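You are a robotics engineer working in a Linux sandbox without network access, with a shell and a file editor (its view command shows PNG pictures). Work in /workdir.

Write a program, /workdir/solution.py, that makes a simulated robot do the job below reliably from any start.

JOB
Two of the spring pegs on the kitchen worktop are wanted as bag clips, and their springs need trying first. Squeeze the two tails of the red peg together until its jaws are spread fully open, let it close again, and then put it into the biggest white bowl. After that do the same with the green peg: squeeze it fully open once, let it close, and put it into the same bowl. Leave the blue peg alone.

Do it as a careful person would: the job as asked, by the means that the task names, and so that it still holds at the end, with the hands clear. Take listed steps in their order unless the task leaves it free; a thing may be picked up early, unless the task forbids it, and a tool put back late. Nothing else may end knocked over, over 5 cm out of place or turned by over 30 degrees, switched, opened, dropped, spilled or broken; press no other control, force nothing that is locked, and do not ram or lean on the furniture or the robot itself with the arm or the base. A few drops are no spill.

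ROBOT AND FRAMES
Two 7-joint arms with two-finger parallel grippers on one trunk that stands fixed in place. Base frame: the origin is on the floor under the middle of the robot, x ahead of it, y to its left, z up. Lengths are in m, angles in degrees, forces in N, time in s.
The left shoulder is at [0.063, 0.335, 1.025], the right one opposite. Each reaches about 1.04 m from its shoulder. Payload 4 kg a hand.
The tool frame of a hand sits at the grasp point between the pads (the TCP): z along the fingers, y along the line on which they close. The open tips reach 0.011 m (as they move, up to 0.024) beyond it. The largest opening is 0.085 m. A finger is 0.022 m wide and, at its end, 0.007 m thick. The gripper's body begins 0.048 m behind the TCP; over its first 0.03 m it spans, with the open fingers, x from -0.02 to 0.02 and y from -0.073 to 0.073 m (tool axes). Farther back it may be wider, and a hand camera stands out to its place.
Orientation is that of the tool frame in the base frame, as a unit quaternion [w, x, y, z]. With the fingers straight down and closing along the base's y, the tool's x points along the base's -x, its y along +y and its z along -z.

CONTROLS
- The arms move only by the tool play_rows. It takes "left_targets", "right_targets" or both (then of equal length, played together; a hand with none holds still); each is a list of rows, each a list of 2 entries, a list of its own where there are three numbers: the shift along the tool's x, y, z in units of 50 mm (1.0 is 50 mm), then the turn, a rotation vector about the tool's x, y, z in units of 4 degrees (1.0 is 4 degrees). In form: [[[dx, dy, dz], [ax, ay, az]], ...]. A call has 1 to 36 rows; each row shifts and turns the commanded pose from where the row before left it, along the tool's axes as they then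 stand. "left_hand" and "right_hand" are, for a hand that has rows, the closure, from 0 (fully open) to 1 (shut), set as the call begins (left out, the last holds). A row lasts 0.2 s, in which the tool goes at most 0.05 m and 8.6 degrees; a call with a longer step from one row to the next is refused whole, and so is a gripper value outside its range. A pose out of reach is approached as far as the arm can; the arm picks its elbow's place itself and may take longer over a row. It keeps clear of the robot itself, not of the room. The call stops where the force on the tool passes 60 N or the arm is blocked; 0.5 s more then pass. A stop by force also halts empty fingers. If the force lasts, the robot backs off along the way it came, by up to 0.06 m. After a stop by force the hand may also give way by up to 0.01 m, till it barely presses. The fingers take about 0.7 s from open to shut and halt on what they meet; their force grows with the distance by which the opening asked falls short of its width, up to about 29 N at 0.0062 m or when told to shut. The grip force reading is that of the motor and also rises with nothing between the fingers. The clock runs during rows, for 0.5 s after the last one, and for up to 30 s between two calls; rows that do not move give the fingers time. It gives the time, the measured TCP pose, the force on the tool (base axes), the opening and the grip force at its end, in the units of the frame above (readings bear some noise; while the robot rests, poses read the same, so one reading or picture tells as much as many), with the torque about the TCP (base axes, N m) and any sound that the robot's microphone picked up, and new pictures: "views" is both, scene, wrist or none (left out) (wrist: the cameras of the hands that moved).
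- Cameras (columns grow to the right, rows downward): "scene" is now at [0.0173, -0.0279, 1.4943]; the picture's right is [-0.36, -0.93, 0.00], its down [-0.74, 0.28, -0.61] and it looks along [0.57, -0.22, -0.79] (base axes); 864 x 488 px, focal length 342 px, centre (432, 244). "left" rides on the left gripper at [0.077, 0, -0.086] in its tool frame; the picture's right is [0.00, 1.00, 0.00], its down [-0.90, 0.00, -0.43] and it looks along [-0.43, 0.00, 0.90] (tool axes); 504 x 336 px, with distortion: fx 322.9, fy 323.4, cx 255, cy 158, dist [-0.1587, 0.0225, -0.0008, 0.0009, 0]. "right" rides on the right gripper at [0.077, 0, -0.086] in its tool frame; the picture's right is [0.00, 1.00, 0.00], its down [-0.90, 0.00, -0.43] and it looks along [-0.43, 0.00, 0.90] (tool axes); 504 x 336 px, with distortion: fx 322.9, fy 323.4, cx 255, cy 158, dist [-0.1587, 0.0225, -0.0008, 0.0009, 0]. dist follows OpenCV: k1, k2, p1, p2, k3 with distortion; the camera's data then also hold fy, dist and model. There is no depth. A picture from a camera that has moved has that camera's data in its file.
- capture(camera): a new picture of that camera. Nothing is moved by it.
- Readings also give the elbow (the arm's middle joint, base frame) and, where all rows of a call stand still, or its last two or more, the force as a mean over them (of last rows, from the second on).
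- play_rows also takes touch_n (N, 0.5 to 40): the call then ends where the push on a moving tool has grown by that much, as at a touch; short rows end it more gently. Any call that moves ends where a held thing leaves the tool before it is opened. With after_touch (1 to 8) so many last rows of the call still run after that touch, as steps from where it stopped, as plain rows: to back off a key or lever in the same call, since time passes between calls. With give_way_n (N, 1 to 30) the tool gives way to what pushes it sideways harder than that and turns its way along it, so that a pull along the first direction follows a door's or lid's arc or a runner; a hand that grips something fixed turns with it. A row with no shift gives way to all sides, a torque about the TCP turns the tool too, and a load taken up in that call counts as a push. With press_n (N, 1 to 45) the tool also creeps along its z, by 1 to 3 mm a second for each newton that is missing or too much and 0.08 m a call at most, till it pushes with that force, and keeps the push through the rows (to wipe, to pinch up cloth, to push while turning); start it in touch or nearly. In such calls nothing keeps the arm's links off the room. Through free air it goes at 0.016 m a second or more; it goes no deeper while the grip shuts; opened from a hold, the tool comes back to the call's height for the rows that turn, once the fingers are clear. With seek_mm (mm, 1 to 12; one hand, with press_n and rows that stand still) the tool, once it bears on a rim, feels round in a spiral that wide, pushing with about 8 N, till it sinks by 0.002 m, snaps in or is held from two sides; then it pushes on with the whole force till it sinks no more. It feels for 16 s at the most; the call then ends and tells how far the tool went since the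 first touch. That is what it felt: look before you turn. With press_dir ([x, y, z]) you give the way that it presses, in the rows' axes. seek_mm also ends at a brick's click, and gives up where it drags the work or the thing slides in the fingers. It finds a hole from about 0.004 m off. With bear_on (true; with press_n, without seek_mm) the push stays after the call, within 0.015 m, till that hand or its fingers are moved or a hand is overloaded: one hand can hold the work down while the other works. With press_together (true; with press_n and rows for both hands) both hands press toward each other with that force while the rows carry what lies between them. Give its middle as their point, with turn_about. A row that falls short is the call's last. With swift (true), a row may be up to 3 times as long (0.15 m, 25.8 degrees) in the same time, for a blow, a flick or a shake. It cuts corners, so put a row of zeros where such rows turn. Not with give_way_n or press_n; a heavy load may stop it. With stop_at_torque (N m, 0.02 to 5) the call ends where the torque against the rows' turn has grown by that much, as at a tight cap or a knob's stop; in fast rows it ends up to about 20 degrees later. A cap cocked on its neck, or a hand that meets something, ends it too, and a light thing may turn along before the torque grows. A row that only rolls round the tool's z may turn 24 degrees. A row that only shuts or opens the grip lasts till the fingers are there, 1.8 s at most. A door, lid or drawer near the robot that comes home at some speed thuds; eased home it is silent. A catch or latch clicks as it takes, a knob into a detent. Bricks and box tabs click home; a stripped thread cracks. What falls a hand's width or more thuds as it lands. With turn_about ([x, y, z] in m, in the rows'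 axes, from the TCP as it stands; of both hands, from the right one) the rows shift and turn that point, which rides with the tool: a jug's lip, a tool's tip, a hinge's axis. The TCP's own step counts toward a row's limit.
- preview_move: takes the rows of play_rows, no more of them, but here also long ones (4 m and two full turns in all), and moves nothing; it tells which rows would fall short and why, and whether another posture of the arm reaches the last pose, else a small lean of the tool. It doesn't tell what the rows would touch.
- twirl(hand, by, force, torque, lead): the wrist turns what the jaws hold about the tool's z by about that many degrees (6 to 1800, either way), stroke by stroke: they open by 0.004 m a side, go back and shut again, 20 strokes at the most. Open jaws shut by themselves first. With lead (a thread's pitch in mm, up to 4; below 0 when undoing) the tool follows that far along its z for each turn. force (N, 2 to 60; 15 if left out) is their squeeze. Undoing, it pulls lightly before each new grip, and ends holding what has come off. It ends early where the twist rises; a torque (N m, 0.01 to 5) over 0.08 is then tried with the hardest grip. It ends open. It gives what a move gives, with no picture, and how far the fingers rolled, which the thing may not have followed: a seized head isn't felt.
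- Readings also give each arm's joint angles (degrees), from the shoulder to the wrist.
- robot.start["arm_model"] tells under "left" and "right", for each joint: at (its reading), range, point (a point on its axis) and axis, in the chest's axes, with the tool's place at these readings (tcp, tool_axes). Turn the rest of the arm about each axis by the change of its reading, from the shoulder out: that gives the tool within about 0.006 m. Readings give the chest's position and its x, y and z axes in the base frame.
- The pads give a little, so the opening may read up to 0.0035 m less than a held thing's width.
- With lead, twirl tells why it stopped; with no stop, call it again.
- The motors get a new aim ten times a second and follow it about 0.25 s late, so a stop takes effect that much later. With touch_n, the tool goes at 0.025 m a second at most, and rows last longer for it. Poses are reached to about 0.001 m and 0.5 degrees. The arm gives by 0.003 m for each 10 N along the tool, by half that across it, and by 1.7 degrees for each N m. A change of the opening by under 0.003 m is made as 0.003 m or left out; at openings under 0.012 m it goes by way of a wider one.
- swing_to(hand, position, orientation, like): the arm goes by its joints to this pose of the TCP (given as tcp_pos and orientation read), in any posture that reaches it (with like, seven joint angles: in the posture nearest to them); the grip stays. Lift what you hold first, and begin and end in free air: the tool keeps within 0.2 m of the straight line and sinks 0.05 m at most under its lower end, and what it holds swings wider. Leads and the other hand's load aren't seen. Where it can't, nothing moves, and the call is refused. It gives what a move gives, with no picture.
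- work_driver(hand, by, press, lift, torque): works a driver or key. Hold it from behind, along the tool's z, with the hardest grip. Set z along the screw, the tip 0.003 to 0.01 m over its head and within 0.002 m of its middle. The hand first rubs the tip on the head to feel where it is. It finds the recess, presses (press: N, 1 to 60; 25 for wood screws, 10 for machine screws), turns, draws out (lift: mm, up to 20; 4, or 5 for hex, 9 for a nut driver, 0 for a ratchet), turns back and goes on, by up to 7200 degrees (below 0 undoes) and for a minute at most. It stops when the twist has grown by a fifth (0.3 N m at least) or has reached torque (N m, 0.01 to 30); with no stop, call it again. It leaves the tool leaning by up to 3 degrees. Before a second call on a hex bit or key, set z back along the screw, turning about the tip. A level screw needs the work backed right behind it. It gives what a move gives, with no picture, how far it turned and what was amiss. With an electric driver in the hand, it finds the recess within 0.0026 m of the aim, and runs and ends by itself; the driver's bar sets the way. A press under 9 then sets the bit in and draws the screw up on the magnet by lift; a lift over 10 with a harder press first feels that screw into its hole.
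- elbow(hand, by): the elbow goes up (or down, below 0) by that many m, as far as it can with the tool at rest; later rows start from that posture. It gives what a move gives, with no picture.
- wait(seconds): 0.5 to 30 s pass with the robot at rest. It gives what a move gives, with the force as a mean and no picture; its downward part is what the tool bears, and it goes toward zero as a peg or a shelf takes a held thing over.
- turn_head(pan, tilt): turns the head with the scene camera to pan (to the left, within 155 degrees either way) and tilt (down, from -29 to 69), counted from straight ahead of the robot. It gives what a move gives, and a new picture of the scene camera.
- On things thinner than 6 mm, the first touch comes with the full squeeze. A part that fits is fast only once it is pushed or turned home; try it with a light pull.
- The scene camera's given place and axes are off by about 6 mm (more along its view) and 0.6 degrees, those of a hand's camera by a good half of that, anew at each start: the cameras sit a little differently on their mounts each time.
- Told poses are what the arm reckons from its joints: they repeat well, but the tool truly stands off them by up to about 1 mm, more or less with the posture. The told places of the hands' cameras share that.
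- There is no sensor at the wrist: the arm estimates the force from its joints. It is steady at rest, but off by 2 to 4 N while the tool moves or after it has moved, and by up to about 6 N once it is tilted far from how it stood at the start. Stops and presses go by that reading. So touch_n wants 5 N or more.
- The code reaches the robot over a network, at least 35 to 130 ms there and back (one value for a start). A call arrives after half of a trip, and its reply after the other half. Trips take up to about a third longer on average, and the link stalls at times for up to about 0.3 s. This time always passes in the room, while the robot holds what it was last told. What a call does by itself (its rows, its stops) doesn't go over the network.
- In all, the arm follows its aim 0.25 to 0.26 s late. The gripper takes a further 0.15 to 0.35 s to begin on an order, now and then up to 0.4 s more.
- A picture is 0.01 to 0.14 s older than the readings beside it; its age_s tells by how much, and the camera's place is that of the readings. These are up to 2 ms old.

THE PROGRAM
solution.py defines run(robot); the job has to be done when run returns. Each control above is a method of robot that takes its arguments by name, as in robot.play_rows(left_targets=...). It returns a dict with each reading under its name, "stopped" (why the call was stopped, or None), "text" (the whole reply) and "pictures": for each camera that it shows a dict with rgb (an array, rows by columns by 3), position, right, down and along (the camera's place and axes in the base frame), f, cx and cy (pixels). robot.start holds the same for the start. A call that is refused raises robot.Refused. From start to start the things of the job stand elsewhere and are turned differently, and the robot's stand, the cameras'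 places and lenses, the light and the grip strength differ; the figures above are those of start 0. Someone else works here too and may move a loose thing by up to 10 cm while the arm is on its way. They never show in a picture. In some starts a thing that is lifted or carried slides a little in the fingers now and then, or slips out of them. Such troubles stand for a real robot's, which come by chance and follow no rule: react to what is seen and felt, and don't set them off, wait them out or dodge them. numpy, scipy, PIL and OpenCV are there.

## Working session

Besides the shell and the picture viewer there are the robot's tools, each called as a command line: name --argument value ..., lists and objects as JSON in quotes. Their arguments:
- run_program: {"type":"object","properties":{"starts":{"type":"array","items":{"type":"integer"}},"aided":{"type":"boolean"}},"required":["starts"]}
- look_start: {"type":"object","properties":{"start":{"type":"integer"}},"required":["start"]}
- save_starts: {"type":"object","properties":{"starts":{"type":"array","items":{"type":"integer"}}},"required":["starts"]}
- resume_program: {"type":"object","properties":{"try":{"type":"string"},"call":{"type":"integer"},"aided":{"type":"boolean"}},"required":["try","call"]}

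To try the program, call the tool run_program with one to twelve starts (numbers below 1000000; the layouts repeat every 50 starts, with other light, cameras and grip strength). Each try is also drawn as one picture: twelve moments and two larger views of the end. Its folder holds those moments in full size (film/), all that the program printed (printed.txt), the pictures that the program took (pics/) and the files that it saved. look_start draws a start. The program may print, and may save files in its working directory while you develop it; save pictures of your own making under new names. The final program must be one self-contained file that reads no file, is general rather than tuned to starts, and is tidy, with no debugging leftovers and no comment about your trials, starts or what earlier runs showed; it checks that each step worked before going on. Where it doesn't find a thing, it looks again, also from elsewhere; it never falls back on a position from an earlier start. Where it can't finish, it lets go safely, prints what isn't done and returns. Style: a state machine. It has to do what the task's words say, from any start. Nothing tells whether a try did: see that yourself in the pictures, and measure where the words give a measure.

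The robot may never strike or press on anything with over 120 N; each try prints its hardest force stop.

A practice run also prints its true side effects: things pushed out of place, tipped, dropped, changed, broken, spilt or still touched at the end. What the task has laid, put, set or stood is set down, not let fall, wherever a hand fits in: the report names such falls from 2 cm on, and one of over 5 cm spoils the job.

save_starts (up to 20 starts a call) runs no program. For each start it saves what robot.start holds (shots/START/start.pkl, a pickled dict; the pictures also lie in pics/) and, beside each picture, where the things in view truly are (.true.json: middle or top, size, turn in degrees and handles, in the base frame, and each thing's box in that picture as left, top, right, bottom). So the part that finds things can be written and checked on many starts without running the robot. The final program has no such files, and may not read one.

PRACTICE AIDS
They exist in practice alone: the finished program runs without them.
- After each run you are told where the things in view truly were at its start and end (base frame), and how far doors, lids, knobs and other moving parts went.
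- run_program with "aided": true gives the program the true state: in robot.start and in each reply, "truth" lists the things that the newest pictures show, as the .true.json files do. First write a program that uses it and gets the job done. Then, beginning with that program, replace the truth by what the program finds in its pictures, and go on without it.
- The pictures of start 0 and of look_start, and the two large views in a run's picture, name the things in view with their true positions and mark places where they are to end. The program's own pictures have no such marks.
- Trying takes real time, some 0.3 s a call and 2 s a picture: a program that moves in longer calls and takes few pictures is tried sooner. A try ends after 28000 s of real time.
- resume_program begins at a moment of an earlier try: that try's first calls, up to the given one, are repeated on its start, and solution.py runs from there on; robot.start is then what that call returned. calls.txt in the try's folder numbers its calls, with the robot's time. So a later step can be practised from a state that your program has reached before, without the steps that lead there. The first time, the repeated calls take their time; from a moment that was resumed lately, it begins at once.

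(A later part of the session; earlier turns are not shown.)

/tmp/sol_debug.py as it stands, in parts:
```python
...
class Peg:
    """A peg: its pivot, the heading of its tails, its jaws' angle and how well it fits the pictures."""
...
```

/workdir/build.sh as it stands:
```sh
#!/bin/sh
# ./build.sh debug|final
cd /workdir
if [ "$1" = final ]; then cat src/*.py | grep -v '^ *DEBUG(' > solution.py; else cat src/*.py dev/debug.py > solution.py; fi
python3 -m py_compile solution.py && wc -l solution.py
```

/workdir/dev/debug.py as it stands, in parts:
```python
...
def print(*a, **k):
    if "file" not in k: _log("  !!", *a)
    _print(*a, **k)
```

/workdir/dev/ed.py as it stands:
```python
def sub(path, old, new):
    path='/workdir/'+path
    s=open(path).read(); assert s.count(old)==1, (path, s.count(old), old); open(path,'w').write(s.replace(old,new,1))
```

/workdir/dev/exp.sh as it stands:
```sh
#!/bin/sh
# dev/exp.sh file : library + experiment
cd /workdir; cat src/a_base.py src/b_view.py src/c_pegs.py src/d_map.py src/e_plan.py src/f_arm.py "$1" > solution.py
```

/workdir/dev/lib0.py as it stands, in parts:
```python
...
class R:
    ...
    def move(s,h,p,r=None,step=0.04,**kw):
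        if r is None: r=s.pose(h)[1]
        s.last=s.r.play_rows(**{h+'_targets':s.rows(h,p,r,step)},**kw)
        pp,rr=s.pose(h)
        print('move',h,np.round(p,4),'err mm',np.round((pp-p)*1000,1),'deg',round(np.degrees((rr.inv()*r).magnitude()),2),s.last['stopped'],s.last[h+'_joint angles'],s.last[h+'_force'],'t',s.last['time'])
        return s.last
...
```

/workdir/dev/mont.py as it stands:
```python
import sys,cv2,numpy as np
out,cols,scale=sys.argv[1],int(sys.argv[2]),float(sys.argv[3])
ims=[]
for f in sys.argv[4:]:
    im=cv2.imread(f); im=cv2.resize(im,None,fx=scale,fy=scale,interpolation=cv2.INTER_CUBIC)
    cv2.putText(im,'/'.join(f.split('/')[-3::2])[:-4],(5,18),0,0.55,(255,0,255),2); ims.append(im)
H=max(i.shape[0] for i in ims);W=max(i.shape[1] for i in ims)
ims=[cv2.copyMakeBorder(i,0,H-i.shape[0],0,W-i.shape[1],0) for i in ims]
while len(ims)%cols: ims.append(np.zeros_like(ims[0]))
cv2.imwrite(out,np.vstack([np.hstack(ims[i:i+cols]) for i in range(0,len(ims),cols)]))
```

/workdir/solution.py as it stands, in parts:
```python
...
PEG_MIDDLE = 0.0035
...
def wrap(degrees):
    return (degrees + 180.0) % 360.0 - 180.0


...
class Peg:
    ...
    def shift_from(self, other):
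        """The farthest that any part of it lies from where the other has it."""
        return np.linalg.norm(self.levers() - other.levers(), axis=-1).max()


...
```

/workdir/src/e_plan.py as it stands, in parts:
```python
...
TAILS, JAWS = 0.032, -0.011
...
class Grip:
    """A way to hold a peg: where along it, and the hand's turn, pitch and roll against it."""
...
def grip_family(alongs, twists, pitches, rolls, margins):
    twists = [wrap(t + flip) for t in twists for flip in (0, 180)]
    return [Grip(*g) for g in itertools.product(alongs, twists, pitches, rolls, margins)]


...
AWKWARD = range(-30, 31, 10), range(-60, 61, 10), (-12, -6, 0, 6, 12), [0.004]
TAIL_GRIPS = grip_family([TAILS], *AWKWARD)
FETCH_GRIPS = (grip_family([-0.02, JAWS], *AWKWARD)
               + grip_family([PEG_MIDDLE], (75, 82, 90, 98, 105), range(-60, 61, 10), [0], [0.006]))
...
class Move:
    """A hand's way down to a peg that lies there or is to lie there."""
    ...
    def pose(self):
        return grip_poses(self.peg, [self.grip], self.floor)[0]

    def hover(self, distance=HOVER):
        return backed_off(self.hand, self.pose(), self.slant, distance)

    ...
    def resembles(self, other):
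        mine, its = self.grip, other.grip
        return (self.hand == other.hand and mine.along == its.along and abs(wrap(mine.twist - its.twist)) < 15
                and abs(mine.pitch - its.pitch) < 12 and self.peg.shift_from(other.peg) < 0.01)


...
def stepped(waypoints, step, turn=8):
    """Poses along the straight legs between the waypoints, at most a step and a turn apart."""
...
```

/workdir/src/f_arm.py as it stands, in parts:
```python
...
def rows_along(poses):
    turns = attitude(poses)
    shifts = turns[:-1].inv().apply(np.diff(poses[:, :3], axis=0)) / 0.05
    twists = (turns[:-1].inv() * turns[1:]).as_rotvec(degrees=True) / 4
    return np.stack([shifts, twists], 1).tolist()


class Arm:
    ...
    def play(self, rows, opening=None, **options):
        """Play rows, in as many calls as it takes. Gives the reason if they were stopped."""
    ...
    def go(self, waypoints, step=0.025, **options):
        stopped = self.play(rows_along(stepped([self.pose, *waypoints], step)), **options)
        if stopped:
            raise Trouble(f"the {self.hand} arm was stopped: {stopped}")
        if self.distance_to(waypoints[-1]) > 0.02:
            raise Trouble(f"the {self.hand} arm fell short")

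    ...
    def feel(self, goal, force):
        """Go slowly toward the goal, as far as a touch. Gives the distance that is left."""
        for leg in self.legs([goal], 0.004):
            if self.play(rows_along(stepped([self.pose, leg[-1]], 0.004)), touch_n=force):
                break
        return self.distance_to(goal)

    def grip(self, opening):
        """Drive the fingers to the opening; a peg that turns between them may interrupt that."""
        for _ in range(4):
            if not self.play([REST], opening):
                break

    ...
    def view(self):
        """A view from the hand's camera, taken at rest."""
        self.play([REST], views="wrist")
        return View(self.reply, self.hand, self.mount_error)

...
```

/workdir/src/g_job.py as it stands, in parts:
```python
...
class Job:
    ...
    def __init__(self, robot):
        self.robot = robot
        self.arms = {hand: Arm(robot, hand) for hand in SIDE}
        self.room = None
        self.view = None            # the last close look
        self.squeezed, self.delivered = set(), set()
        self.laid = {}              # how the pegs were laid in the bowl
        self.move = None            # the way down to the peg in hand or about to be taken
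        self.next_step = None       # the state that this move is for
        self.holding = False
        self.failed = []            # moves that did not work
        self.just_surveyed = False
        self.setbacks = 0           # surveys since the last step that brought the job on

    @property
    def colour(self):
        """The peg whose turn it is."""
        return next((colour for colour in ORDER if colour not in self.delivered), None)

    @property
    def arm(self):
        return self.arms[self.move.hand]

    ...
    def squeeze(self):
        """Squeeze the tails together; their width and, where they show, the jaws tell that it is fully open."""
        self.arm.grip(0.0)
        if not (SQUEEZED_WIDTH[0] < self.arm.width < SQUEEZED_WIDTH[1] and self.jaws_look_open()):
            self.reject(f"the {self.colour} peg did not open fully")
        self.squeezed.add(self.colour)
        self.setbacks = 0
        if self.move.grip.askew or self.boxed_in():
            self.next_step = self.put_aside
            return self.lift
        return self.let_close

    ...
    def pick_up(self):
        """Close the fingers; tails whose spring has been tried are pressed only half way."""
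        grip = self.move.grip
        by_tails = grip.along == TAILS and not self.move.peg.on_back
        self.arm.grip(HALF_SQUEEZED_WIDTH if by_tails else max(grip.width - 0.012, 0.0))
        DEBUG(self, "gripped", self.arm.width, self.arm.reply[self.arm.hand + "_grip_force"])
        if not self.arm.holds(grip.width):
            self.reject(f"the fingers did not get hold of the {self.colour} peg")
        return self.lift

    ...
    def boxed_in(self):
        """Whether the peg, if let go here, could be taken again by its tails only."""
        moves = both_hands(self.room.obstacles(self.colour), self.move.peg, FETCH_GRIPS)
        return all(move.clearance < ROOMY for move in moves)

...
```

```bash
cd /workdir && cat > dev/e9.py <<'E'

def run(robot):
    a=Arm(robot,'left')
    def say(t): print(t,a.reply['stopped'],a.width,a.reply['left_grip_force'],a.reply['left_force'],a.pose.round(3))
    a.grip(0.0); say('squeeze'); a.view()
    a.grip(0.014); say('half'); a.view()
    p=a.pose.copy(); goal=np.array([0.82,-0.14,1.02,51,-13,-13.])
    for k in range(1,5):
        s=a.play(rows_along(stepped([a.pose,p+(goal-p)*k/4],0.01)),views='wrist'); say(k)
        if s: break
    a.go([np.array([0.67,0.04,1.05,45,-5,-5.])],step=0.03,views='wrist'); say('carried')
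E
dev/exp.sh dev/e9.py
```

```text
(no output)
```

resume_program --try "027_start55" --call 25

```text
start 55: the program crashed; ended at 70 s after 2 calls; force stops 0; side effects: peg is still touched; peg lever is still touched; picture: runs/030_start55/film.png
truly, at the start (base frame, m): first peg lever middle [0.89, -0.132, 0.915], turned to -0.0 degrees (shut 0.0, open 24.0); clothes peg middle [0.892, -0.143, 0.915], turned -163.0 degrees; noodle bowl middle [0.671, -0.203, 0.946], turned 23.0 degrees; fifth peg lever middle [0.722, 0.146, 0.915], turned to -0.0 degrees (shut 0.0, open 24.0); clothes peg middle [0.724, 0.135, 0.915], turned -156.0 degrees; fourth peg lever middle [0.591, -0.025, 0.915], turned to -0.0 degrees (shut 0.0, open 24.0); clothes peg middle [0.589, -0.036, 0.915], turned -180.0 degrees; dipping dish middle [0.63, 0.2, 0.927], turned -180.0 degrees; dish sponge middle [0.595, 0.35, 0.925]
truly, at the end (base frame, m): first peg lever middle [0.9, -0.144, 0.916], turned to 24.0 degrees (shut 0.0, open 24.0); clothes peg middle [0.897, -0.153, 0.918], turned 164.0 degrees; noodle bowl middle [0.671, -0.203, 0.946], turned 23.0 degrees; fifth peg lever middle [0.722, 0.146, 0.915], turned to -0.0 degrees (shut 0.0, open 24.0); clothes peg middle [0.724, 0.135, 0.915], turned -156.0 degrees; rice cup middle [0.85, -0.23, 0.953], turned -167.0 degrees; steamer switch middle [0.827, -0.01, 0.945], slid to -0.0 (shut 0.0, open 0.002); electric steamer middle [0.938, -0.01, 0.953], turned -90.0 degrees; steamer tier middle [0.94, -0.01, 1.033], turned -90.0 degrees; electric steamer cord middle [1.057, -0.157, 0.989]; steamer lid middle [0.94, -0.01, 1.099], turned -90.0 degrees; blender cord middle [1.045, -0.294, 0.991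]; blender speed dial middle [0.857, -0.42, 0.995], turned to 0.0 degrees (shut 0.0, open 120.0); blender middle [0.95, -0.42, 0.985], turned -90.0 degrees; electric steamer plug middle [1.1, -0.197, 1.1], turned -90.0 degrees; mango cube middle [0.7, -0.412, 0.925], turned -169.0 degrees
truly, parts that move: first peg lever turns from 0 (shut) to 24 (open) degrees: -0 at the start, -0 to 24 on the way, 24 at the end; fifth peg lever turns from 0 (shut) to 24 (open) degrees: -0 at the start, -0 to -0 on the way, -0 at the end; fourth peg lever turns from 0 (shut) to 24 (open) degrees: -0 at the start, -0 to -0 on the way, -0 at the end; steamer switch slides from 0 (shut) to 2 (open) mm: -0 at the start, -0 to -0 on the way, -0 at the end; blender speed dial turns from 0 (shut) to 120 (open) degrees: 0 at the start, 0 to 0 on the way, 0 at the end
squeeze None 0.0076 36.7 [-1.2, -0.1, 3.8] [  0.852  -0.142   0.937  49.079 -11.397 -13.198]
Traceback (most recent call last):
  File "solution.py", line 967, in run
    a.grip(0.0); say('squeeze'); a.view()
                                 ~~~~~~^^
  File "solution.py", line 951, in view
    return View(self.reply, self.hand, self.mount_error)
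  File "solution.py", line 147, in __init__
    self.position += self.tool.apply(mount_error)
                     ~~~~~~~~~~~~~~~^^^^^^^^^^^^^
  File "scipy/spatial/transform/_rotation.pyx", line 2579, in scipy.spatial.transform._rotation.Rotation.apply
IndexError: tuple index out of range
```

```bash
cd /workdir && sed -i "s/a=Arm(robot,'left')/a=Arm(robot,'left'); a.mount_error=np.zeros(3)/" dev/e9.py && dev/exp.sh dev/e9.py
```

```text
(no output)
```

resume_program --try "027_start55" --call 25

```text
start 55: the program ran to its end; ended at 80 s after 9 calls; force stops 0; side effects: none; picture: runs/031_start55/film.png
truly, at the start (base frame, m): first peg lever middle [0.89, -0.132, 0.915], turned to -0.0 degrees (shut 0.0, open 24.0); clothes peg middle [0.892, -0.143, 0.915], turned -163.0 degrees; noodle bowl middle [0.671, -0.203, 0.946], turned 23.0 degrees; fifth peg lever middle [0.722, 0.146, 0.915], turned to -0.0 degrees (shut 0.0, open 24.0); clothes peg middle [0.724, 0.135, 0.915], turned -156.0 degrees; fourth peg lever middle [0.591, -0.025, 0.915], turned to -0.0 degrees (shut 0.0, open 24.0); clothes peg middle [0.589, -0.036, 0.915], turned -180.0 degrees; dipping dish middle [0.63, 0.2, 0.927], turned -180.0 degrees; dish sponge middle [0.595, 0.35, 0.925]
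truly, at the end (base frame, m): first peg lever middle [0.903, -0.14, 0.915], turned to -0.0 degrees (shut 0.0, open 24.0); clothes peg middle [0.906, -0.15, 0.916], turned -155.0 degrees; noodle bowl middle [0.671, -0.203, 0.946], turned 23.0 degrees; fifth peg lever middle [0.722, 0.146, 0.915], turned to -0.0 degrees (shut 0.0, open 24.0); clothes peg middle [0.724, 0.135, 0.915], turned -156.0 degrees; fourth peg lever middle [0.591, -0.025, 0.915], turned to -0.0 degrees (shut 0.0, open 24.0); clothes peg middle [0.589, -0.036, 0.915], turned -180.0 degrees; dipping sauce bottle middle [0.75, 0.2, 0.994], turned -90.0 degrees; steamer switch middle [0.827, -0.01, 0.945], slid to -0.0 (shut 0.0, open 0.002); dipping dish middle [0.63, 0.2, 0.927], turned -180.0 degrees; steamer tier middle [0.94, -0.01, 1.033], turned -90.0 degrees; steamer lid middle [0.94, -0.01, 1.099], turned -90.0 degrees; electric steamer middle [0.938, -0.01, 0.953], turned -90.0 degrees; rice cup middle [0.85, -0.23, 0.953], turned -167.0 degrees; greasy plate middle [0.95, 0.26, 0.92], turned 178.0 degrees; dirty rice bowl middle [0.82, 0.378, 0.938], turned 166.0 degrees
truly, parts that move: first peg lever turns from 0 (shut) to 24 (open) degrees: -0 at the start, -0 to 24 on the way, -0 at the end; fifth peg lever turns from 0 (shut) to 24 (open) degrees: -0 at the start, -0 to -0 on the way, -0 at the end; fourth peg lever turns from 0 (shut) to 24 (open) degrees: -0 at the start, -0 to -0 on the way, -0 at the end; steamer switch slides from 0 (shut) to 2 (open) mm: -0 at the start, -0 to -0 on the way, -0 at the end; blender speed dial turns from 0 (shut) to 120 (open) degrees: 0 at the start, 0 to 0 on the way, 0 at the end
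squeeze None 0.0076 36.7 [-1.2, -0.1, 3.8] [  0.852  -0.142   0.937  49.079 -11.397 -13.198]
half None 0.014 0.1 [1.6, 0.0, 1.5] [  0.853  -0.142   0.935  48.809 -11.411 -13.309]
1 None 0.014 0.1 [0.8, 0.1, 1.1] [  0.844  -0.142   0.956  49.423 -11.995 -13.101]
2 None 0.014 0.0 [-0.9, 1.0, 0.7] [  0.837  -0.141   0.978  49.882 -12.053 -13.115]
3 None 0.014 0.1 [0.7, 1.4, -1.2] [  0.828  -0.14    0.998  50.3   -12.96  -13.412]
4 None 0.014 0.1 [-1.2, 0.1, -1.5] [  0.82   -0.14    1.02   51.027 -12.717 -12.68 ]
carried None 0.014 0.1 [-0.1, -2.0, 1.4] [ 6.7000e-01  4.1000e-02  1.0490e+00  4.5119e+01 -5.2880e+00 -5.3460e+00]
```

```bash
cd /workdir && cat > dev/e9.py <<'E'

def run(robot):
    a=Arm(robot,'left'); a.mount_error=np.zeros(3)
    def say(t): print(t,a.reply['stopped'],a.width,a.reply['left_grip_force'],a.reply['left_force'],a.pose.round(3).tolist())
    m=Move('left',Grip(0.026,150,50,0,0.004),Peg(np.array([0.8925,-0.1378]),-163.2),0.0,0,0)
    a.go([m.hover()],opening=m.grip.opening); print(a.feel(m.pose(),8)); say('down'); a.view()
    a.grip(0.0); say('squeeze'); a.view()
    a.grip(0.014); say('half'); a.view()
    p=a.pose.copy(); goal=np.array([0.826,-0.14,1.02,51,-13,-13.])
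    for k in range(1,3):
        s=a.play(rows_along(stepped([a.pose,p+(goal-p)*k/2],0.01)),views='wrist'); say(k)
        if s: break
    a.go([np.array([0.67,0.04,1.05,45,-5,-5.])],step=0.03,views='wrist'); say('carried')
E
dev/exp.sh dev/e9.py
```

```text
(no output)
```

resume_program --try "027_start55" --call 22

```text
start 55: the program ran to its end; ended at 79 s after 11 calls; force stops 0; side effects: peg is still touched; peg lever is still touched; picture: runs/032_start55/film.png
truly, at the start (base frame, m): first peg lever middle [0.89, -0.132, 0.915], turned to -0.0 degrees (shut 0.0, open 24.0); clothes peg middle [0.892, -0.143, 0.915], turned -163.0 degrees; noodle bowl middle [0.671, -0.203, 0.946], turned 23.0 degrees; fifth peg lever middle [0.722, 0.146, 0.915], turned to -0.0 degrees (shut 0.0, open 24.0); clothes peg middle [0.724, 0.135, 0.915], turned -156.0 degrees; fourth peg lever middle [0.591, -0.025, 0.915], turned to -0.0 degrees (shut 0.0, open 24.0); clothes peg middle [0.589, -0.036, 0.915], turned -180.0 degrees; dipping dish middle [0.63, 0.2, 0.927], turned -180.0 degrees; dish sponge middle [0.595, 0.35, 0.925]
truly, at the end (base frame, m): first peg lever middle [0.712, 0.04, 1.029], turned to 12.5 degrees (shut 0.0, open 24.0); clothes peg middle [0.709, 0.03, 1.029], turned 168.0 degrees; noodle bowl middle [0.671, -0.203, 0.946], turned 23.0 degrees; fifth peg lever middle [0.722, 0.146, 0.915], turned to -0.0 degrees (shut 0.0, open 24.0); clothes peg middle [0.724, 0.135, 0.915], turned -156.0 degrees; fourth peg lever middle [0.591, -0.025, 0.915], turned to -0.0 degrees (shut 0.0, open 24.0); clothes peg middle [0.589, -0.036, 0.915], turned -180.0 degrees; dipping sauce bottle middle [0.75, 0.2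, 0.994], turned -90.0 degrees; steamer switch middle [0.827, -0.01, 0.945], slid to -0.0 (shut 0.0, open 0.002); dipping dish middle [0.63, 0.2, 0.927], turned -180.0 degrees; steamer lid middle [0.94, -0.01, 1.099], turned -90.0 degrees; steamer tier middle [0.94, -0.01, 1.033], turned -90.0 degrees; electric steamer middle [0.938, -0.01, 0.953], turned -90.0 degrees; rice cup middle [0.85, -0.23, 0.953], turned -167.0 degrees; greasy plate middle [0.95, 0.26, 0.92], turned 178.0 degrees; dirty rice bowl middle [0.82, 0.378, 0.938], turned 166.0 degrees
truly, parts that move: first peg lever turns from 0 (shut) to 24 (open) degrees: -0 at the start, -0 to 24 on the way, 12.5 at the end; fifth peg lever turns from 0 (shut) to 24 (open) degrees: -0 at the start, -0 to -0 on the way, -0 at the end; fourth peg lever turns from 0 (shut) to 24 (open) degrees: -0 at the start, -0 to -0 on the way, -0 at the end; steamer switch slides from 0 (shut) to 2 (open) mm: -0 at the start, -0 to -0 on the way, -0 at the end
0.0008468224197155926
down None 0.0368 0.0 [-1.4, 1.1, 1.0] [0.858, -0.142, 0.934, 48.824, -11.663, -13.324]
squeeze None 0.0088 36.8 [-0.9, -0.8, 1.0] [0.858, -0.142, 0.934, 48.481, -11.063, -13.42]
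half None 0.0144 10.6 [-0.8, -0.7, 0.8] [0.858, -0.142, 0.934, 48.481, -11.063, -13.42]
1 None 0.0144 10.4 [-0.4, -0.6, 0.5] [0.842, -0.141, 0.978, 50.016, -12.198, -13.13]
2 None 0.0144 10.7 [-0.7, 1.1, -0.5] [0.826, -0.14, 1.019, 50.854, -13.053, -12.934]
carried None 0.0148 10.3 [-0.3, -1.4, -0.8] [0.67, 0.04, 1.051, 44.993, -5.131, -4.968]
```

```bash
cd /workdir && python3 - <<'E'
exec(open('/workdir/dev/ed.py').read())
sub('src/e_plan.py', "TAIL_GRIPS = grip_family([TAILS], *AWKWARD)\n",
 "# Fingers that close askew push the peg away as they turn it, so they start farther in.\n"
 "TAIL_GRIPS = [replace(grip, along=TAILS - 2e-4 * abs(grip.askew)) for grip in grip_family([TAILS], *AWKWARD)]\n")
sub('src/e_plan.py', """        return (self.hand == other.hand and mine.along == its.along and abs(wrap(mine.twist - its.twist)) < 15
                and abs(mine.pitch - its.pitch) < 12 and self.peg.shift_from(other.peg) < 0.01)""",
"""        return (self.hand == other.hand and self.peg.shift_from(other.peg) < 0.01 and abs(mine.pitch - its.pitch) < 12
                and abs(mine.along - its.along) < 0.007 and abs(wrap(mine.twist - its.twist)) < 15)""")
sub('src/g_job.py', """            self.next_step = self.put_aside
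            return self.lift
""", """            self.next_step = self.put_aside
            return self.pick_up
""")
sub('src/g_job.py', '''"""Close the fingers; tails whose spring has been tried are pressed only half way."""''', '''"""Take hold of the peg. Its tails are pressed only half way, where their faces lie flat on the pads."""''')
sub('src/g_job.py', "by_tails = grip.along == TAILS and", "by_tails = grip.along > PEG_MIDDLE and")
E
./build.sh debug; awk 'length>120' solution.py | grep -v DEBUG | head
```

```text
1377 solution.py
def _peg(p): return p and f"({p.pivot[0]:.4f},{p.pivot[1]:.4f}) yaw {p.yaw:.1f}{' BACK' * p.on_back} spr {p.spread:.1f} fit {p.fit:.2f}"
        r = a[0]; _log("  room", r.complete, r.bowl and (r.bowl.centre.round(4).tolist(), round(float(r.bowl.radius), 4), round(float(r.bowl.height), 4)), {c: _peg(p) for c, p in r.pegs.items()})
        _log("  tops", [(x.centre.round(3).tolist(), round(float(x.fit), 2)) for x in list(r.tops[:2]) + r.tops[2]], "mount", [(x.mount_error * 1e3).round(1).tolist() for x in job.arms.values()])
        _log(f"  {a[1]}: {m.hand} a{g.along*1e3:.0f} t{g.twist:.0f} p{g.pitch} r{g.roll} o{g.opening*1e3:.0f} slant{m.slant} cl{m.clearance*1e3:.1f} worth{m.worth*1e3:.1f}", _peg(m.peg), m.pose().round(3).tolist())
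        _log(f"  {a[0]}#{_n[0]} w {job.arm.width:.4f} f {job.arm.reply[job.arm.hand+'_grip_force']} spr {a[1].spread:.1f} fit {a[1].fit:.2f} vis {p.compare(a[1])[1]:.2f} shift {replace(a[1], spread=0).shift_from(job.move.peg)*1e3:.1f}")
        _log(f"  look ok={ok} surprise={sur.sum()} bowl {job.room.bowl.centre.round(4)} {job.room.bowl.fit:.2f}", job.colour, _peg(job.room.pegs.get(job.colour)), "joints", job.arm.reply[job.arm.hand + "_joint angles"])
        _pickle.dump((job.arm.reply, job.arm.hand, job.arm.mount_error, job.colour, {c: p and p.__dict__ for c, p in r.pegs.items()}, r.bowl.__dict__, np.float16(r.heights), np.packbits(r.worktop)), open(f"look{_n[0]:02d}.pkl", "wb"))
        _log("  " + what, *[round(float(x), 4) if isinstance(x, float) else x[:60] if isinstance(x, str) else x for x in a])
```

run_program --starts '[55,105,155]'

```text
start 55: the program ran to its end; ended at 331 s after 142 calls; force stops 0; side effects: none; picture: runs/033_start55/film.png
truly, at the start (base frame, m): first peg lever middle [0.89, -0.132, 0.915], turned to -0.0 degrees (shut 0.0, open 24.0); clothes peg middle [0.892, -0.143, 0.915], turned -163.0 degrees; noodle bowl middle [0.671, -0.203, 0.946], turned 23.0 degrees; fifth peg lever middle [0.722, 0.146, 0.915], turned to -0.0 degrees (shut 0.0, open 24.0); clothes peg middle [0.724, 0.135, 0.915], turned -156.0 degrees; fourth peg lever middle [0.591, -0.025, 0.915], turned to -0.0 degrees (shut 0.0, open 24.0); clothes peg middle [0.589, -0.036, 0.915], turned -180.0 degrees; dipping dish middle [0.63, 0.2, 0.927], turned -180.0 degrees; dish sponge middle [0.595, 0.35, 0.925]
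truly, at the end (base frame, m): noodle bowl middle [0.671, -0.203, 0.946], turned 23.0 degrees; fifth peg lever middle [0.722, 0.146, 0.915], turned to -0.0 degrees (shut 0.0, open 24.0); clothes peg middle [0.724, 0.135, 0.915], turned -156.0 degrees; dish sponge middle [0.595, 0.35, 0.925]; green scouring sponge middle [0.595, 0.53, 0.922]; mango cube middle [0.662, -0.413, 0.925], turned -171.0 degrees; mango cube middle [0.663, -0.448, 0.925], turned -176.0 degrees; mango plate middle [0.68, -0.43, 0.919], turned 171.0 degrees; mango cube middle [0.699, -0.449, 0.925], turned 180.0 degrees; mango cube middle [0.7, -0.412, 0.925], turned -169.0 degrees
truly, parts that move: first peg lever turns from 0 (shut) to 24 (open) degrees: -0 at the start, -0 to -0 on the way, -0 at the end; fifth peg lever turns from 0 (shut) to 24 (open) degrees: -0 at the start, -0 to -0 on the way, -0 at the end; fourth peg lever turns from 0 (shut) to 24 (open) degrees: -0 at the start, -0 to -0 on the way, -0 at the end; steamer switch slides from 0 (shut) to 2 (open) mm: -0 at the start, -0 to -0 on the way, -0 at the end; blender speed dial turns from 0 (shut) to 120 (open) degrees: 0 at the start, 0 to 0 on the way, 0 at the end; blender drive turns from 0 (shut) to 180 (open) degrees: -0 at the start, -0 to -0 on the way, -0 at the end
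Trouble: the red peg is not between the fingers
Trouble: no way to get at the red peg
Trouble: no way to get at the red peg
Trouble: no way to get at the red peg
Trouble: no way to get at the red peg
Trouble: no way to get at the red peg
Trouble: no way to get at the red peg
Trouble: no way to get at the red peg
Not done: the red peg has not been squeezed open.
Not done: the red peg is not in the bowl.
Not done: the green peg has not been squeezed open.
Not done: the green peg is not in the bowl.

start 105: the program ran to its end; ended at 351 s after 167 calls; force stops 0; side effects: none; picture: runs/033_start105/film.png
truly, at the start (base frame, m): first peg lever middle [0.89, -0.133, 0.915], turned to -0.0 degrees (shut 0.0, open 24.0); clothes peg middle [0.892, -0.143, 0.915], turned -163.0 degrees; noodle bowl middle [0.671, -0.203, 0.946], turned 23.0 degrees; fifth peg lever middle [0.722, 0.145, 0.915], turned to -0.0 degrees (shut 0.0, open 24.0); clothes peg middle [0.724, 0.135, 0.915], turned -157.0 degrees; clothes peg middle [0.589, -0.036, 0.915], turned 180.0 degrees; fourth peg lever middle [0.591, -0.025, 0.915], turned to -0.0 degrees (shut 0.0, open 24.0); dipping dish middle [0.63, 0.2, 0.927], turned 180.0 degrees; mango cube middle [0.662, -0.414, 0.925], turned -171.0 degrees; dish sponge middle [0.595, 0.35, 0.925]; mango cube middle [0.663, -0.449, 0.925], turned -176.0 degrees; mango cube middle [0.7, -0.412, 0.925], turned -169.0 degrees; mango plate middle [0.68, -0.43, 0.919], turned 171.0 degrees; dipping sauce bottle middle [0.75, 0.2, 0.994], turned -90.0 degrees
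truly, at the end (base frame, m): clothes peg middle [0.671, -0.211, 0.919], turned 179.0 degrees; noodle bowl middle [0.671, -0.203, 0.946], turned 23.0 degrees; fifth peg lever middle [0.676, -0.202, 0.93], turned to -0.0 degrees (shut 0.0, open 24.0); clothes peg middle [0.666, -0.205, 0.93], turned 119.0 degrees; dish sponge middle [0.595, 0.35, 0.925]; green scouring sponge middle [0.595, 0.53, 0.922]; mango cube middle [0.662, -0.414, 0.925], turned -171.0 degrees; mango cube middle [0.663, -0.449, 0.925], turned -176.0 degrees; mango plate middle [0.68, -0.43, 0.919], turned 171.0 degrees; mango cube middle [0.699, -0.449, 0.925], turned 180.0 degrees; mango cube middle [0.7, -0.412, 0.925], turned -169.0 degrees
truly, parts that move: first peg lever turns from 0 (shut) to 24 (open) degrees: -0 at the start, -0 to 24 on the way, -0 at the end; fifth peg lever turns from 0 (shut) to 24 (open) degrees: -0 at the start, -0 to 24 on the way, -0 at the end; fourth peg lever turns from 0 (shut) to 24 (open) degrees: -0 at the start, -0 to -0 on the way, -0 at the end; steamer switch slides from 0 (shut) to 2 (open) mm: -0 at the start, -0 to -0 on the way, -0 at the end; blender speed dial turns from 0 (shut) to 120 (open) degrees: 0 at the start, 0 to 0 on the way, 0 at the end; blender drive turns from 0 (shut) to 180 (open) degrees: -0 at the start, -0 to -0 on the way, -0 at the end
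Trouble: the fingers did not get hold of the red peg
Trouble: the fingers met something on the way down

start 155: the program ran to its end; ended at 228 s after 115 calls; force stops 0; side effects: none; picture: runs/033_start155/film.png
truly, at the start (base frame, m): first peg lever middle [0.89, -0.133, 0.915], turned to -0.0 degrees (shut 0.0, open 24.0); clothes peg middle [0.892, -0.143, 0.915], turned -163.0 degrees; noodle bowl middle [0.671, -0.203, 0.946], turned 23.0 degrees; fifth peg lever middle [0.722, 0.145, 0.915], turned to -0.0 degrees (shut 0.0, open 24.0); clothes peg middle [0.724, 0.135, 0.915], turned -157.0 degrees; dipping dish middle [0.63, 0.2, 0.927], turned 180.0 degrees; fourth peg lever middle [0.591, -0.025, 0.915], turned to -0.0 degrees (shut 0.0, open 24.0); clothes peg middle [0.589, -0.036, 0.915], turned 180.0 degrees; dipping sauce bottle lid middle [0.75, 0.2, 1.073], turned -90.0 degrees; dish sponge middle [0.595, 0.35, 0.925]
truly, at the end (base frame, m): noodle bowl middle [0.671, -0.203, 0.946], turned 23.0 degrees; fifth peg lever middle [0.667, -0.199, 0.93], turned to -0.0 degrees (shut 0.0, open 24.0); clothes peg middle [0.675, -0.206, 0.93], turned -120.0 degrees; dish sponge middle [0.595, 0.35, 0.925]; green scouring sponge middle [0.595, 0.53, 0.922]; mango cube middle [0.662, -0.414, 0.925], turned -171.0 degrees; mango cube middle [0.663, -0.449, 0.925], turned -176.0 degrees; mango plate middle [0.68, -0.43, 0.919], turned 171.0 degrees; mango cube middle [0.699, -0.449, 0.925], turned 180.0 degrees; mango cube middle [0.7, -0.412, 0.925], turned -169.0 degrees
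truly, parts that move: first peg lever turns from 0 (shut) to 24 (open) degrees: -0 at the start, -0 to 24 on the way, -0 at the end; fifth peg lever turns from 0 (shut) to 24 (open) degrees: -0 at the start, -0 to 24 on the way, -0 at the end; fourth peg lever turns from 0 (shut) to 24 (open) degrees: -0 at the start, -0 to -0 on the way, -0 at the end; steamer switch slides from 0 (shut) to 2 (open) mm: -0 at the start, -0 to -0 on the way, -0 at the end; blender speed dial turns from 0 (shut) to 120 (open) degrees: 0 at the start, 0 to 0 on the way, 0 at the end; blender drive turns from 0 (shut) to 180 (open) degrees: -0 at the start, -0 to -0 on the way, -0 at the end
```

```bash
cd /workdir && python3 dev/brief.py runs/033_*; grep -B8 -A3 '!!' runs/033_start55/log.txt | head -16 | cut -c1-200; ls runs/033_start55 runs/033_start105
```

```text
=== runs/033_start105 
[14s SURVEY] 
 squeeze l a26 t150 p50 r0 cl-0.1 @0.89,-0.14,-163 d1 b(0.88,v0.82,1.3) SQ(8.8,15.8,v0.61) g23.5 !! the fingers did not get hold of the red peg 
[72s SURVEY] 
 put_aside l a32 t-180 p50 r0 cl1.8 @0.90,-0.15,166 d8 !! the fingers met something on the way down 
[136s SURVEY] 
 put_aside r a-11 t-150 p30 r0 cl3.8 @0.83,-0.13,130 d1 b(0.91,v0.95,1.6) g13.7 aside r a-11 t-180 p30 r0 cl29.6 @0.66,0.04,160 d1 
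 put_in_bowl r a-11 t-180 p10 r0 cl33.7 @0.66,0.04,157 d1 b(0.88,v1.00,0.9) g13.7 down r a-11 t-180 p10 r0 cl9.0 d0 
 squeeze l a32 t-180 p15 r6 cl14.7 @0.73,0.14,-156 d1 b(0.88,v1.00,0.7) SQ(10.1,19.7,v0.89) 
 put_aside r a-11 t-150 p40 r0 cl10.8 @0.73,0.14,-157 d1 b(0.88,v0.97,1.2) g13.7 aside r a-11 t-180 p40 r0 cl25.5 @0.66,0.04,160 d1 
 put_in_bowl r a-11 t-180 p10 r0 cl33.7 @0.66,0.04,159 d1 b(0.84,v1.00,1.3) g13.7 down r a-11 t-180 p10 r0 cl9.0 d9!
=== runs/033_start155 
[14s SURVEY] 
 squeeze l a26 t150 p50 r0 cl-0.1 @0.89,-0.14,-163 d1 b(0.88,v0.82,3.0) SQ(8.8,19.0,v0.63) g14.0 lifted [-0.021, 0.021, 0.0, 0.0, 0.0, 0.0] aside l a26 t180 p50 r0 cl20.5 @0.67,0.04,160 d1 
 put_in_bowl r a-11 t-180 p10 r0 cl33.7 @0.67,0.04,160 d1 b(0.85,v1.00,0.4) g14.0 down r a-11 t-180 p10 r0 cl9.6 d1 
 squeeze l a32 t-180 p15 r6 cl14.7 @0.73,0.14,-156 d0 b(0.86,v1.00,1.4) SQ(9.9,19.5,v0.88) 
 put_aside r a-11 t-150 p40 r0 cl12.9 @0.72,0.14,-157 d1 b(0.87,v0.97,1.1) g13.6 aside r a-11 t-180 p40 r0 cl25.5 @0.67,0.04,160 d2 
 put_in_bowl r a-11 t-180 p10 r0 cl33.7 @0.67,0.04,157 d1 b(0.82,v1.00,0.8) g14.0 down r a-11 t-180 p10 r0 cl9.0 d8!
=== runs/033_start55 
[14s SURVEY] 
 squeeze l a26 t150 p50 r0 cl-0.8 @0.89,-0.14,-163 d1 b(0.00,v0.83,0.0) !! the red peg is not between the fingers 
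[71s SURVEY] !! no way to get at the red peg 
[110s SURVEY] !! no way to get at the red peg 
[148s SURVEY] !! no way to get at the red peg 
[184s SURVEY] !! no way to get at the red peg 
[220s SURVEY] !! no way to get at the red peg 
[259s SURVEY] !! no way to get at the red peg 
[297s SURVEY] !! no way to get at the red peg 
[331s SURVEY] !! Not done: the red peg has not been squeezed open. !! Not done: the red peg is not in the bowl. !! Not done: the green peg has not been squeezed open. !! Not done: the green peg is not in the bowl.
45s choose red
  squeeze: left a26 t150 p50 r0 o38 slant1.0 cl-0.8 worth-18.1 (0.8912,-0.1370) yaw -162.9 spr 0.0 fit 7.85 [0.857, -0.141, 0.934, 48.734, -11.18, -12.921]
45s approach red
  route [[0.79, -0.13, 0.99, 49.0, -11.0, -13.0]]
  look ok=True surprise=0 bowl [ 0.6695 -0.2025] 0.90 red (0.8929,-0.1378) yaw -163.8 spr 0.0 fit 0.95 joints [-128.4, -58.5, -137.7, 50.6, -25.3, 31.6, -13.0]
60s reach_down red
  down 0.0011 None
  between#2 w 0.0380 f 0.1 spr 0.0 fit 0.00 vis 0.83 shift 0.0
  !! Trouble: the red peg is not between the fingers
67s recover red
71s survey red
  route [[0.36, 0.44, 1.2, 10.0, 0.0, 0.0]]
  room True ([0.6696, -0.2026], 0.0867, 0.0699) {'red': '(0.9315,-0.2255) yaw 149.8 spr 0.0 fit 2.60', 'green': '(0.7241,0.1401) yaw -155.9 spr 0.0 fit 6.12', 'blue': '(0.5912,-0.0299) yaw 179.6 spr 0
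  tops [([0.938, -0.01], 0.7), ([0.751, 0.199], 0.75), ([0.67, -0.203], 0.89), ([0.821, 0.377], 0.51), ([0.629, 0.2], 0.98), ([0.849, -0.23], 0.65)] mount [[7.7, 2.0, -7.8], [-0.7, -2.8, 0.8]]
110s choose red
  !! Trouble: no way to get at the red peg
runs/033_start105:
calls.txt
film
film.png
log.txt
look01.pkl
look04.pkl
look05.pkl
look07.pkl
look08.pkl
look09.pkl
look11.pkl
look12.pkl
look13.pkl
look16.pkl
look17.pkl
look19.pkl
look20.pkl
look21.pkl
look23.pkl
look24.pkl
pics
printed.txt
solution.py
sq10.png
sq14.png
sq15.png
sq18.png
sq2.png
sq22.png
sq3.png
sq6.png

runs/033_start55:
calls.txt
film
film.png
log.txt
look01.pkl
pics
printed.txt
solution.py
sq2.png
```

```bash
cd /workdir && ls runs/033_start55/pics/*.png | sed -n 18,22p; sed -n 18,30p runs/033_start55/calls.txt; python3 dev/mont.py dev/m0.png 2 1.2 $(ls runs/033_start55/pics/*.png | sed -n 18,19p) $(ls runs/033_start55/pics/*left.png | sed -n 15,16p)
```

```text
runs/033_start55/pics/031_left.png
runs/033_start55/pics/035_left.png
runs/033_start55/pics/043_left.png
runs/033_start55/pics/044_left.png
runs/033_start55/pics/045_left.png
18 45.3 s play_rows
19 51.2 s preview_move
20 57.2 s play_rows
21 59.3 s play_rows
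22 60.1 s play_rows
23 64.6 s play_rows
24 65.8 s play_rows
25 66.7 s play_rows
26 67.6 s play_rows
27 70.8 s play_rows
28 70.9 s preview_move
29 77.0 s play_rows
30 78.2 s play_rows
```

View /workdir/dev/m0.png

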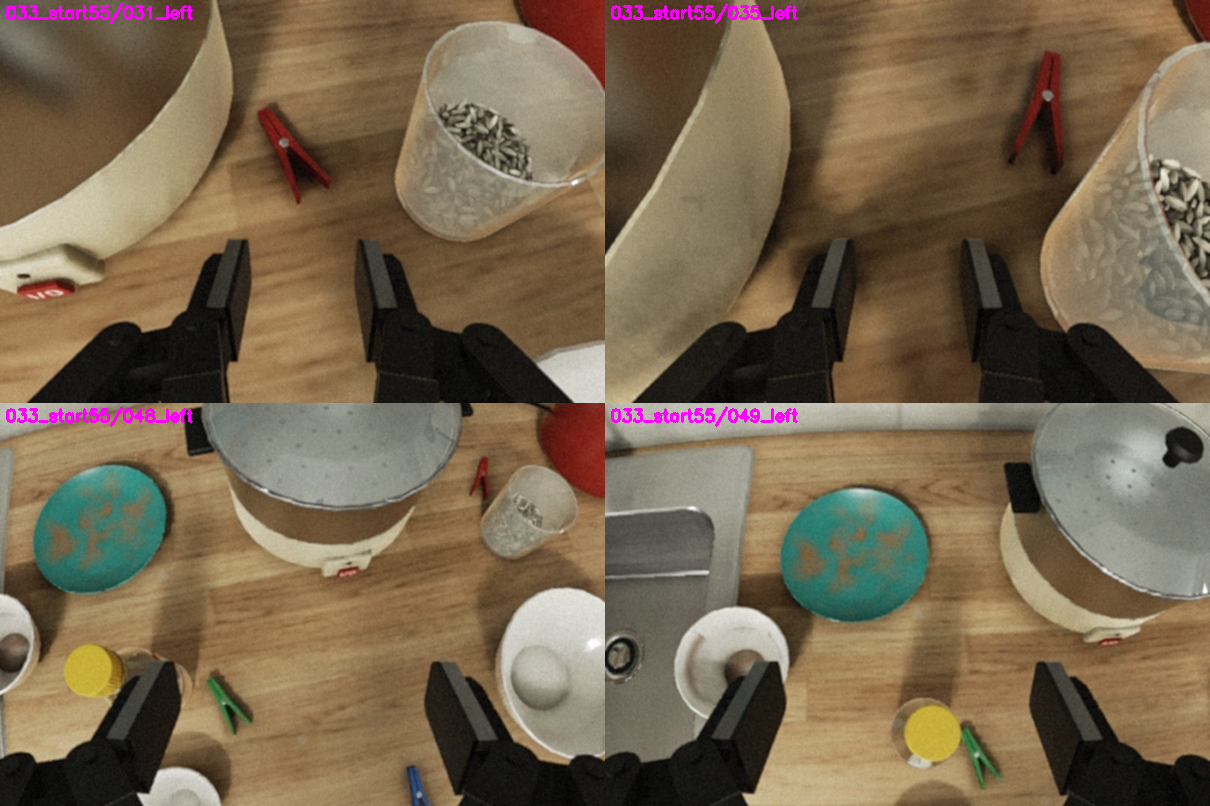

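```bash
cd /workdir && sed -n 6,24p runs/033_start105/log.txt | cut -c1-200; sed -n 22,33p runs/033_start105/calls.txt; sed -n 22,31p runs/033_start155/calls.txt;  python3 dev/mont.py dev/m0.png 3 0.8 $(ls runs/033_start105/pics/*left.png | sed -n 9,11p) $(ls runs/033_start105/pics/*left.png | sed -n 19,19p); ls runs/033_start105/film
```

```text
  squeeze: left a26 t150 p50 r0 o38 slant1.0 cl-0.1 worth-17.4 (0.8947,-0.1391) yaw -163.0 spr 0.0 fit 6.22 [0.86, -0.143, 0.934, 48.712, -11.275, -13.032]
44s approach red
  route [[0.8, -0.13, 0.99, 49.0, -11.0, -13.0]]
  look ok=True surprise=0 bowl [ 0.6721 -0.2053] 0.80 red (0.8920,-0.1361) yaw -163.7 spr 0.0 fit 0.95 joints [-128.5, -59.5, -136.0, 48.9, -27.8, 32.9, -12.1]
57s reach_down red
  down 0.0013 None
  between#2 w 0.0380 f 0.0 spr 0.0 fit 0.88 vis 0.82 shift 1.3
64s squeeze red
  spread#3 w 0.0088 f 29.6 spr 15.8 fit 0.72 vis 0.61 shift 15.2
66s pick_up red
  gripped 0.0235 0.1
  !! Trouble: the fingers did not get hold of the red peg
68s recover red
72s survey red
  route [[0.36, 0.44, 1.2, 10.0, 0.0, 0.0]]
  room True ([0.6718, -0.2042], 0.0859, 0.0706) {'red': '(0.9003,-0.1534) yaw 165.5 spr 0.0 fit 6.46', 'green': '(0.7228,0.1411) yaw -156.5 spr 0.0 fit 5.89', 'blue': '(0.5918,-0.0313) yaw -180.3 spr 
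  tops [([0.939, -0.011], 0.53), ([0.751, 0.2], 0.63), ([0.672, -0.204], 0.84), ([0.821, 0.384], 0.39), ([0.631, 0.199], 0.92), ([0.85, -0.233], 0.57)] mount [[3.3, 1.0, 0.0], [-0.2, -0.5, 0.5]]
112s choose red
  put_aside: left a32 t-180 p50 r0 o30 slant1.0 cl1.8 worth-20.0 (0.9003,-0.1534) yaw 165.5 spr 0.0 fit 6.46 [0.859, -0.143, 0.934, 48.403, -12.537, -14.521]
22 57.3 s play_rows
23 61.5 s play_rows
24 62.7 s play_rows
25 63.5 s play_rows
26 64.9 s play_rows
27 65.7 s play_rows
28 68.3 s play_rows
29 69.2 s play_rows
30 71.6 s play_rows
31 71.8 s preview_move
32 77.8 s play_rows
33 78.9 s play_rows
22 56.3 s play_rows
23 60.7 s play_rows
24 61.9 s play_rows
25 62.8 s play_rows
26 64.2 s play_rows
27 65.0 s play_rows
28 66.4 s play_rows
29 69.3 s play_rows
30 69.9 s preview_move
31 73.6 s play_rows
00_0s.png
01_21s.png
02_49s.png
03_68s.png
04_88s.png
05_107s.png
06_142s.png
07_169s.png
08_204s.png
09_241s.png
10_303s.png
11_351s.png
```

View /workdir/dev/m0.png

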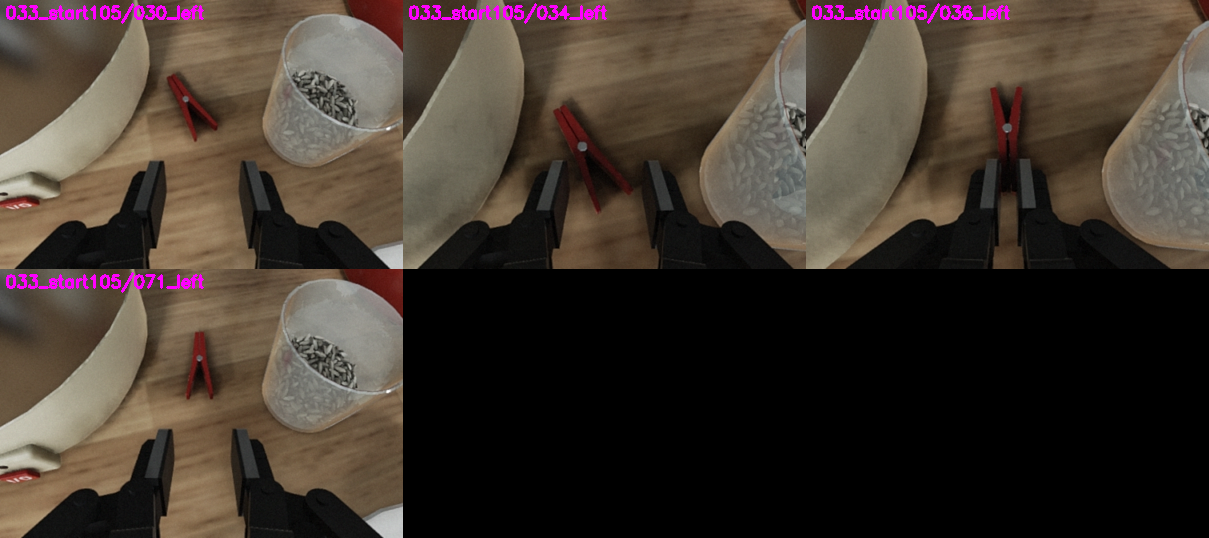

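```bash
cd /workdir && python3 - <<'E'
exec(open('/workdir/dev/ed.py').read())
sub('src/g_job.py', """        self.setbacks = 0
        if self.move.grip.askew or self.boxed_in():
            self.next_step = self.put_aside
            return self.pick_up
        return self.let_close

    def let_close(self):
        self.arm.grip(self.move.grip.opening)
""", """        self.setbacks = 0
        return self.let_close

    def let_close(self):
        \"\"\"Open the fingers. A peg that is hard to get at is then taken along to a free place at once.\"\"\"
        self.arm.grip(self.move.grip.opening)
        if self.move.grip.askew or self.boxed_in():
            self.next_step = self.put_aside
            return self.pick_up
""")
E
./build.sh debug
```

```text
1378 solution.py
```

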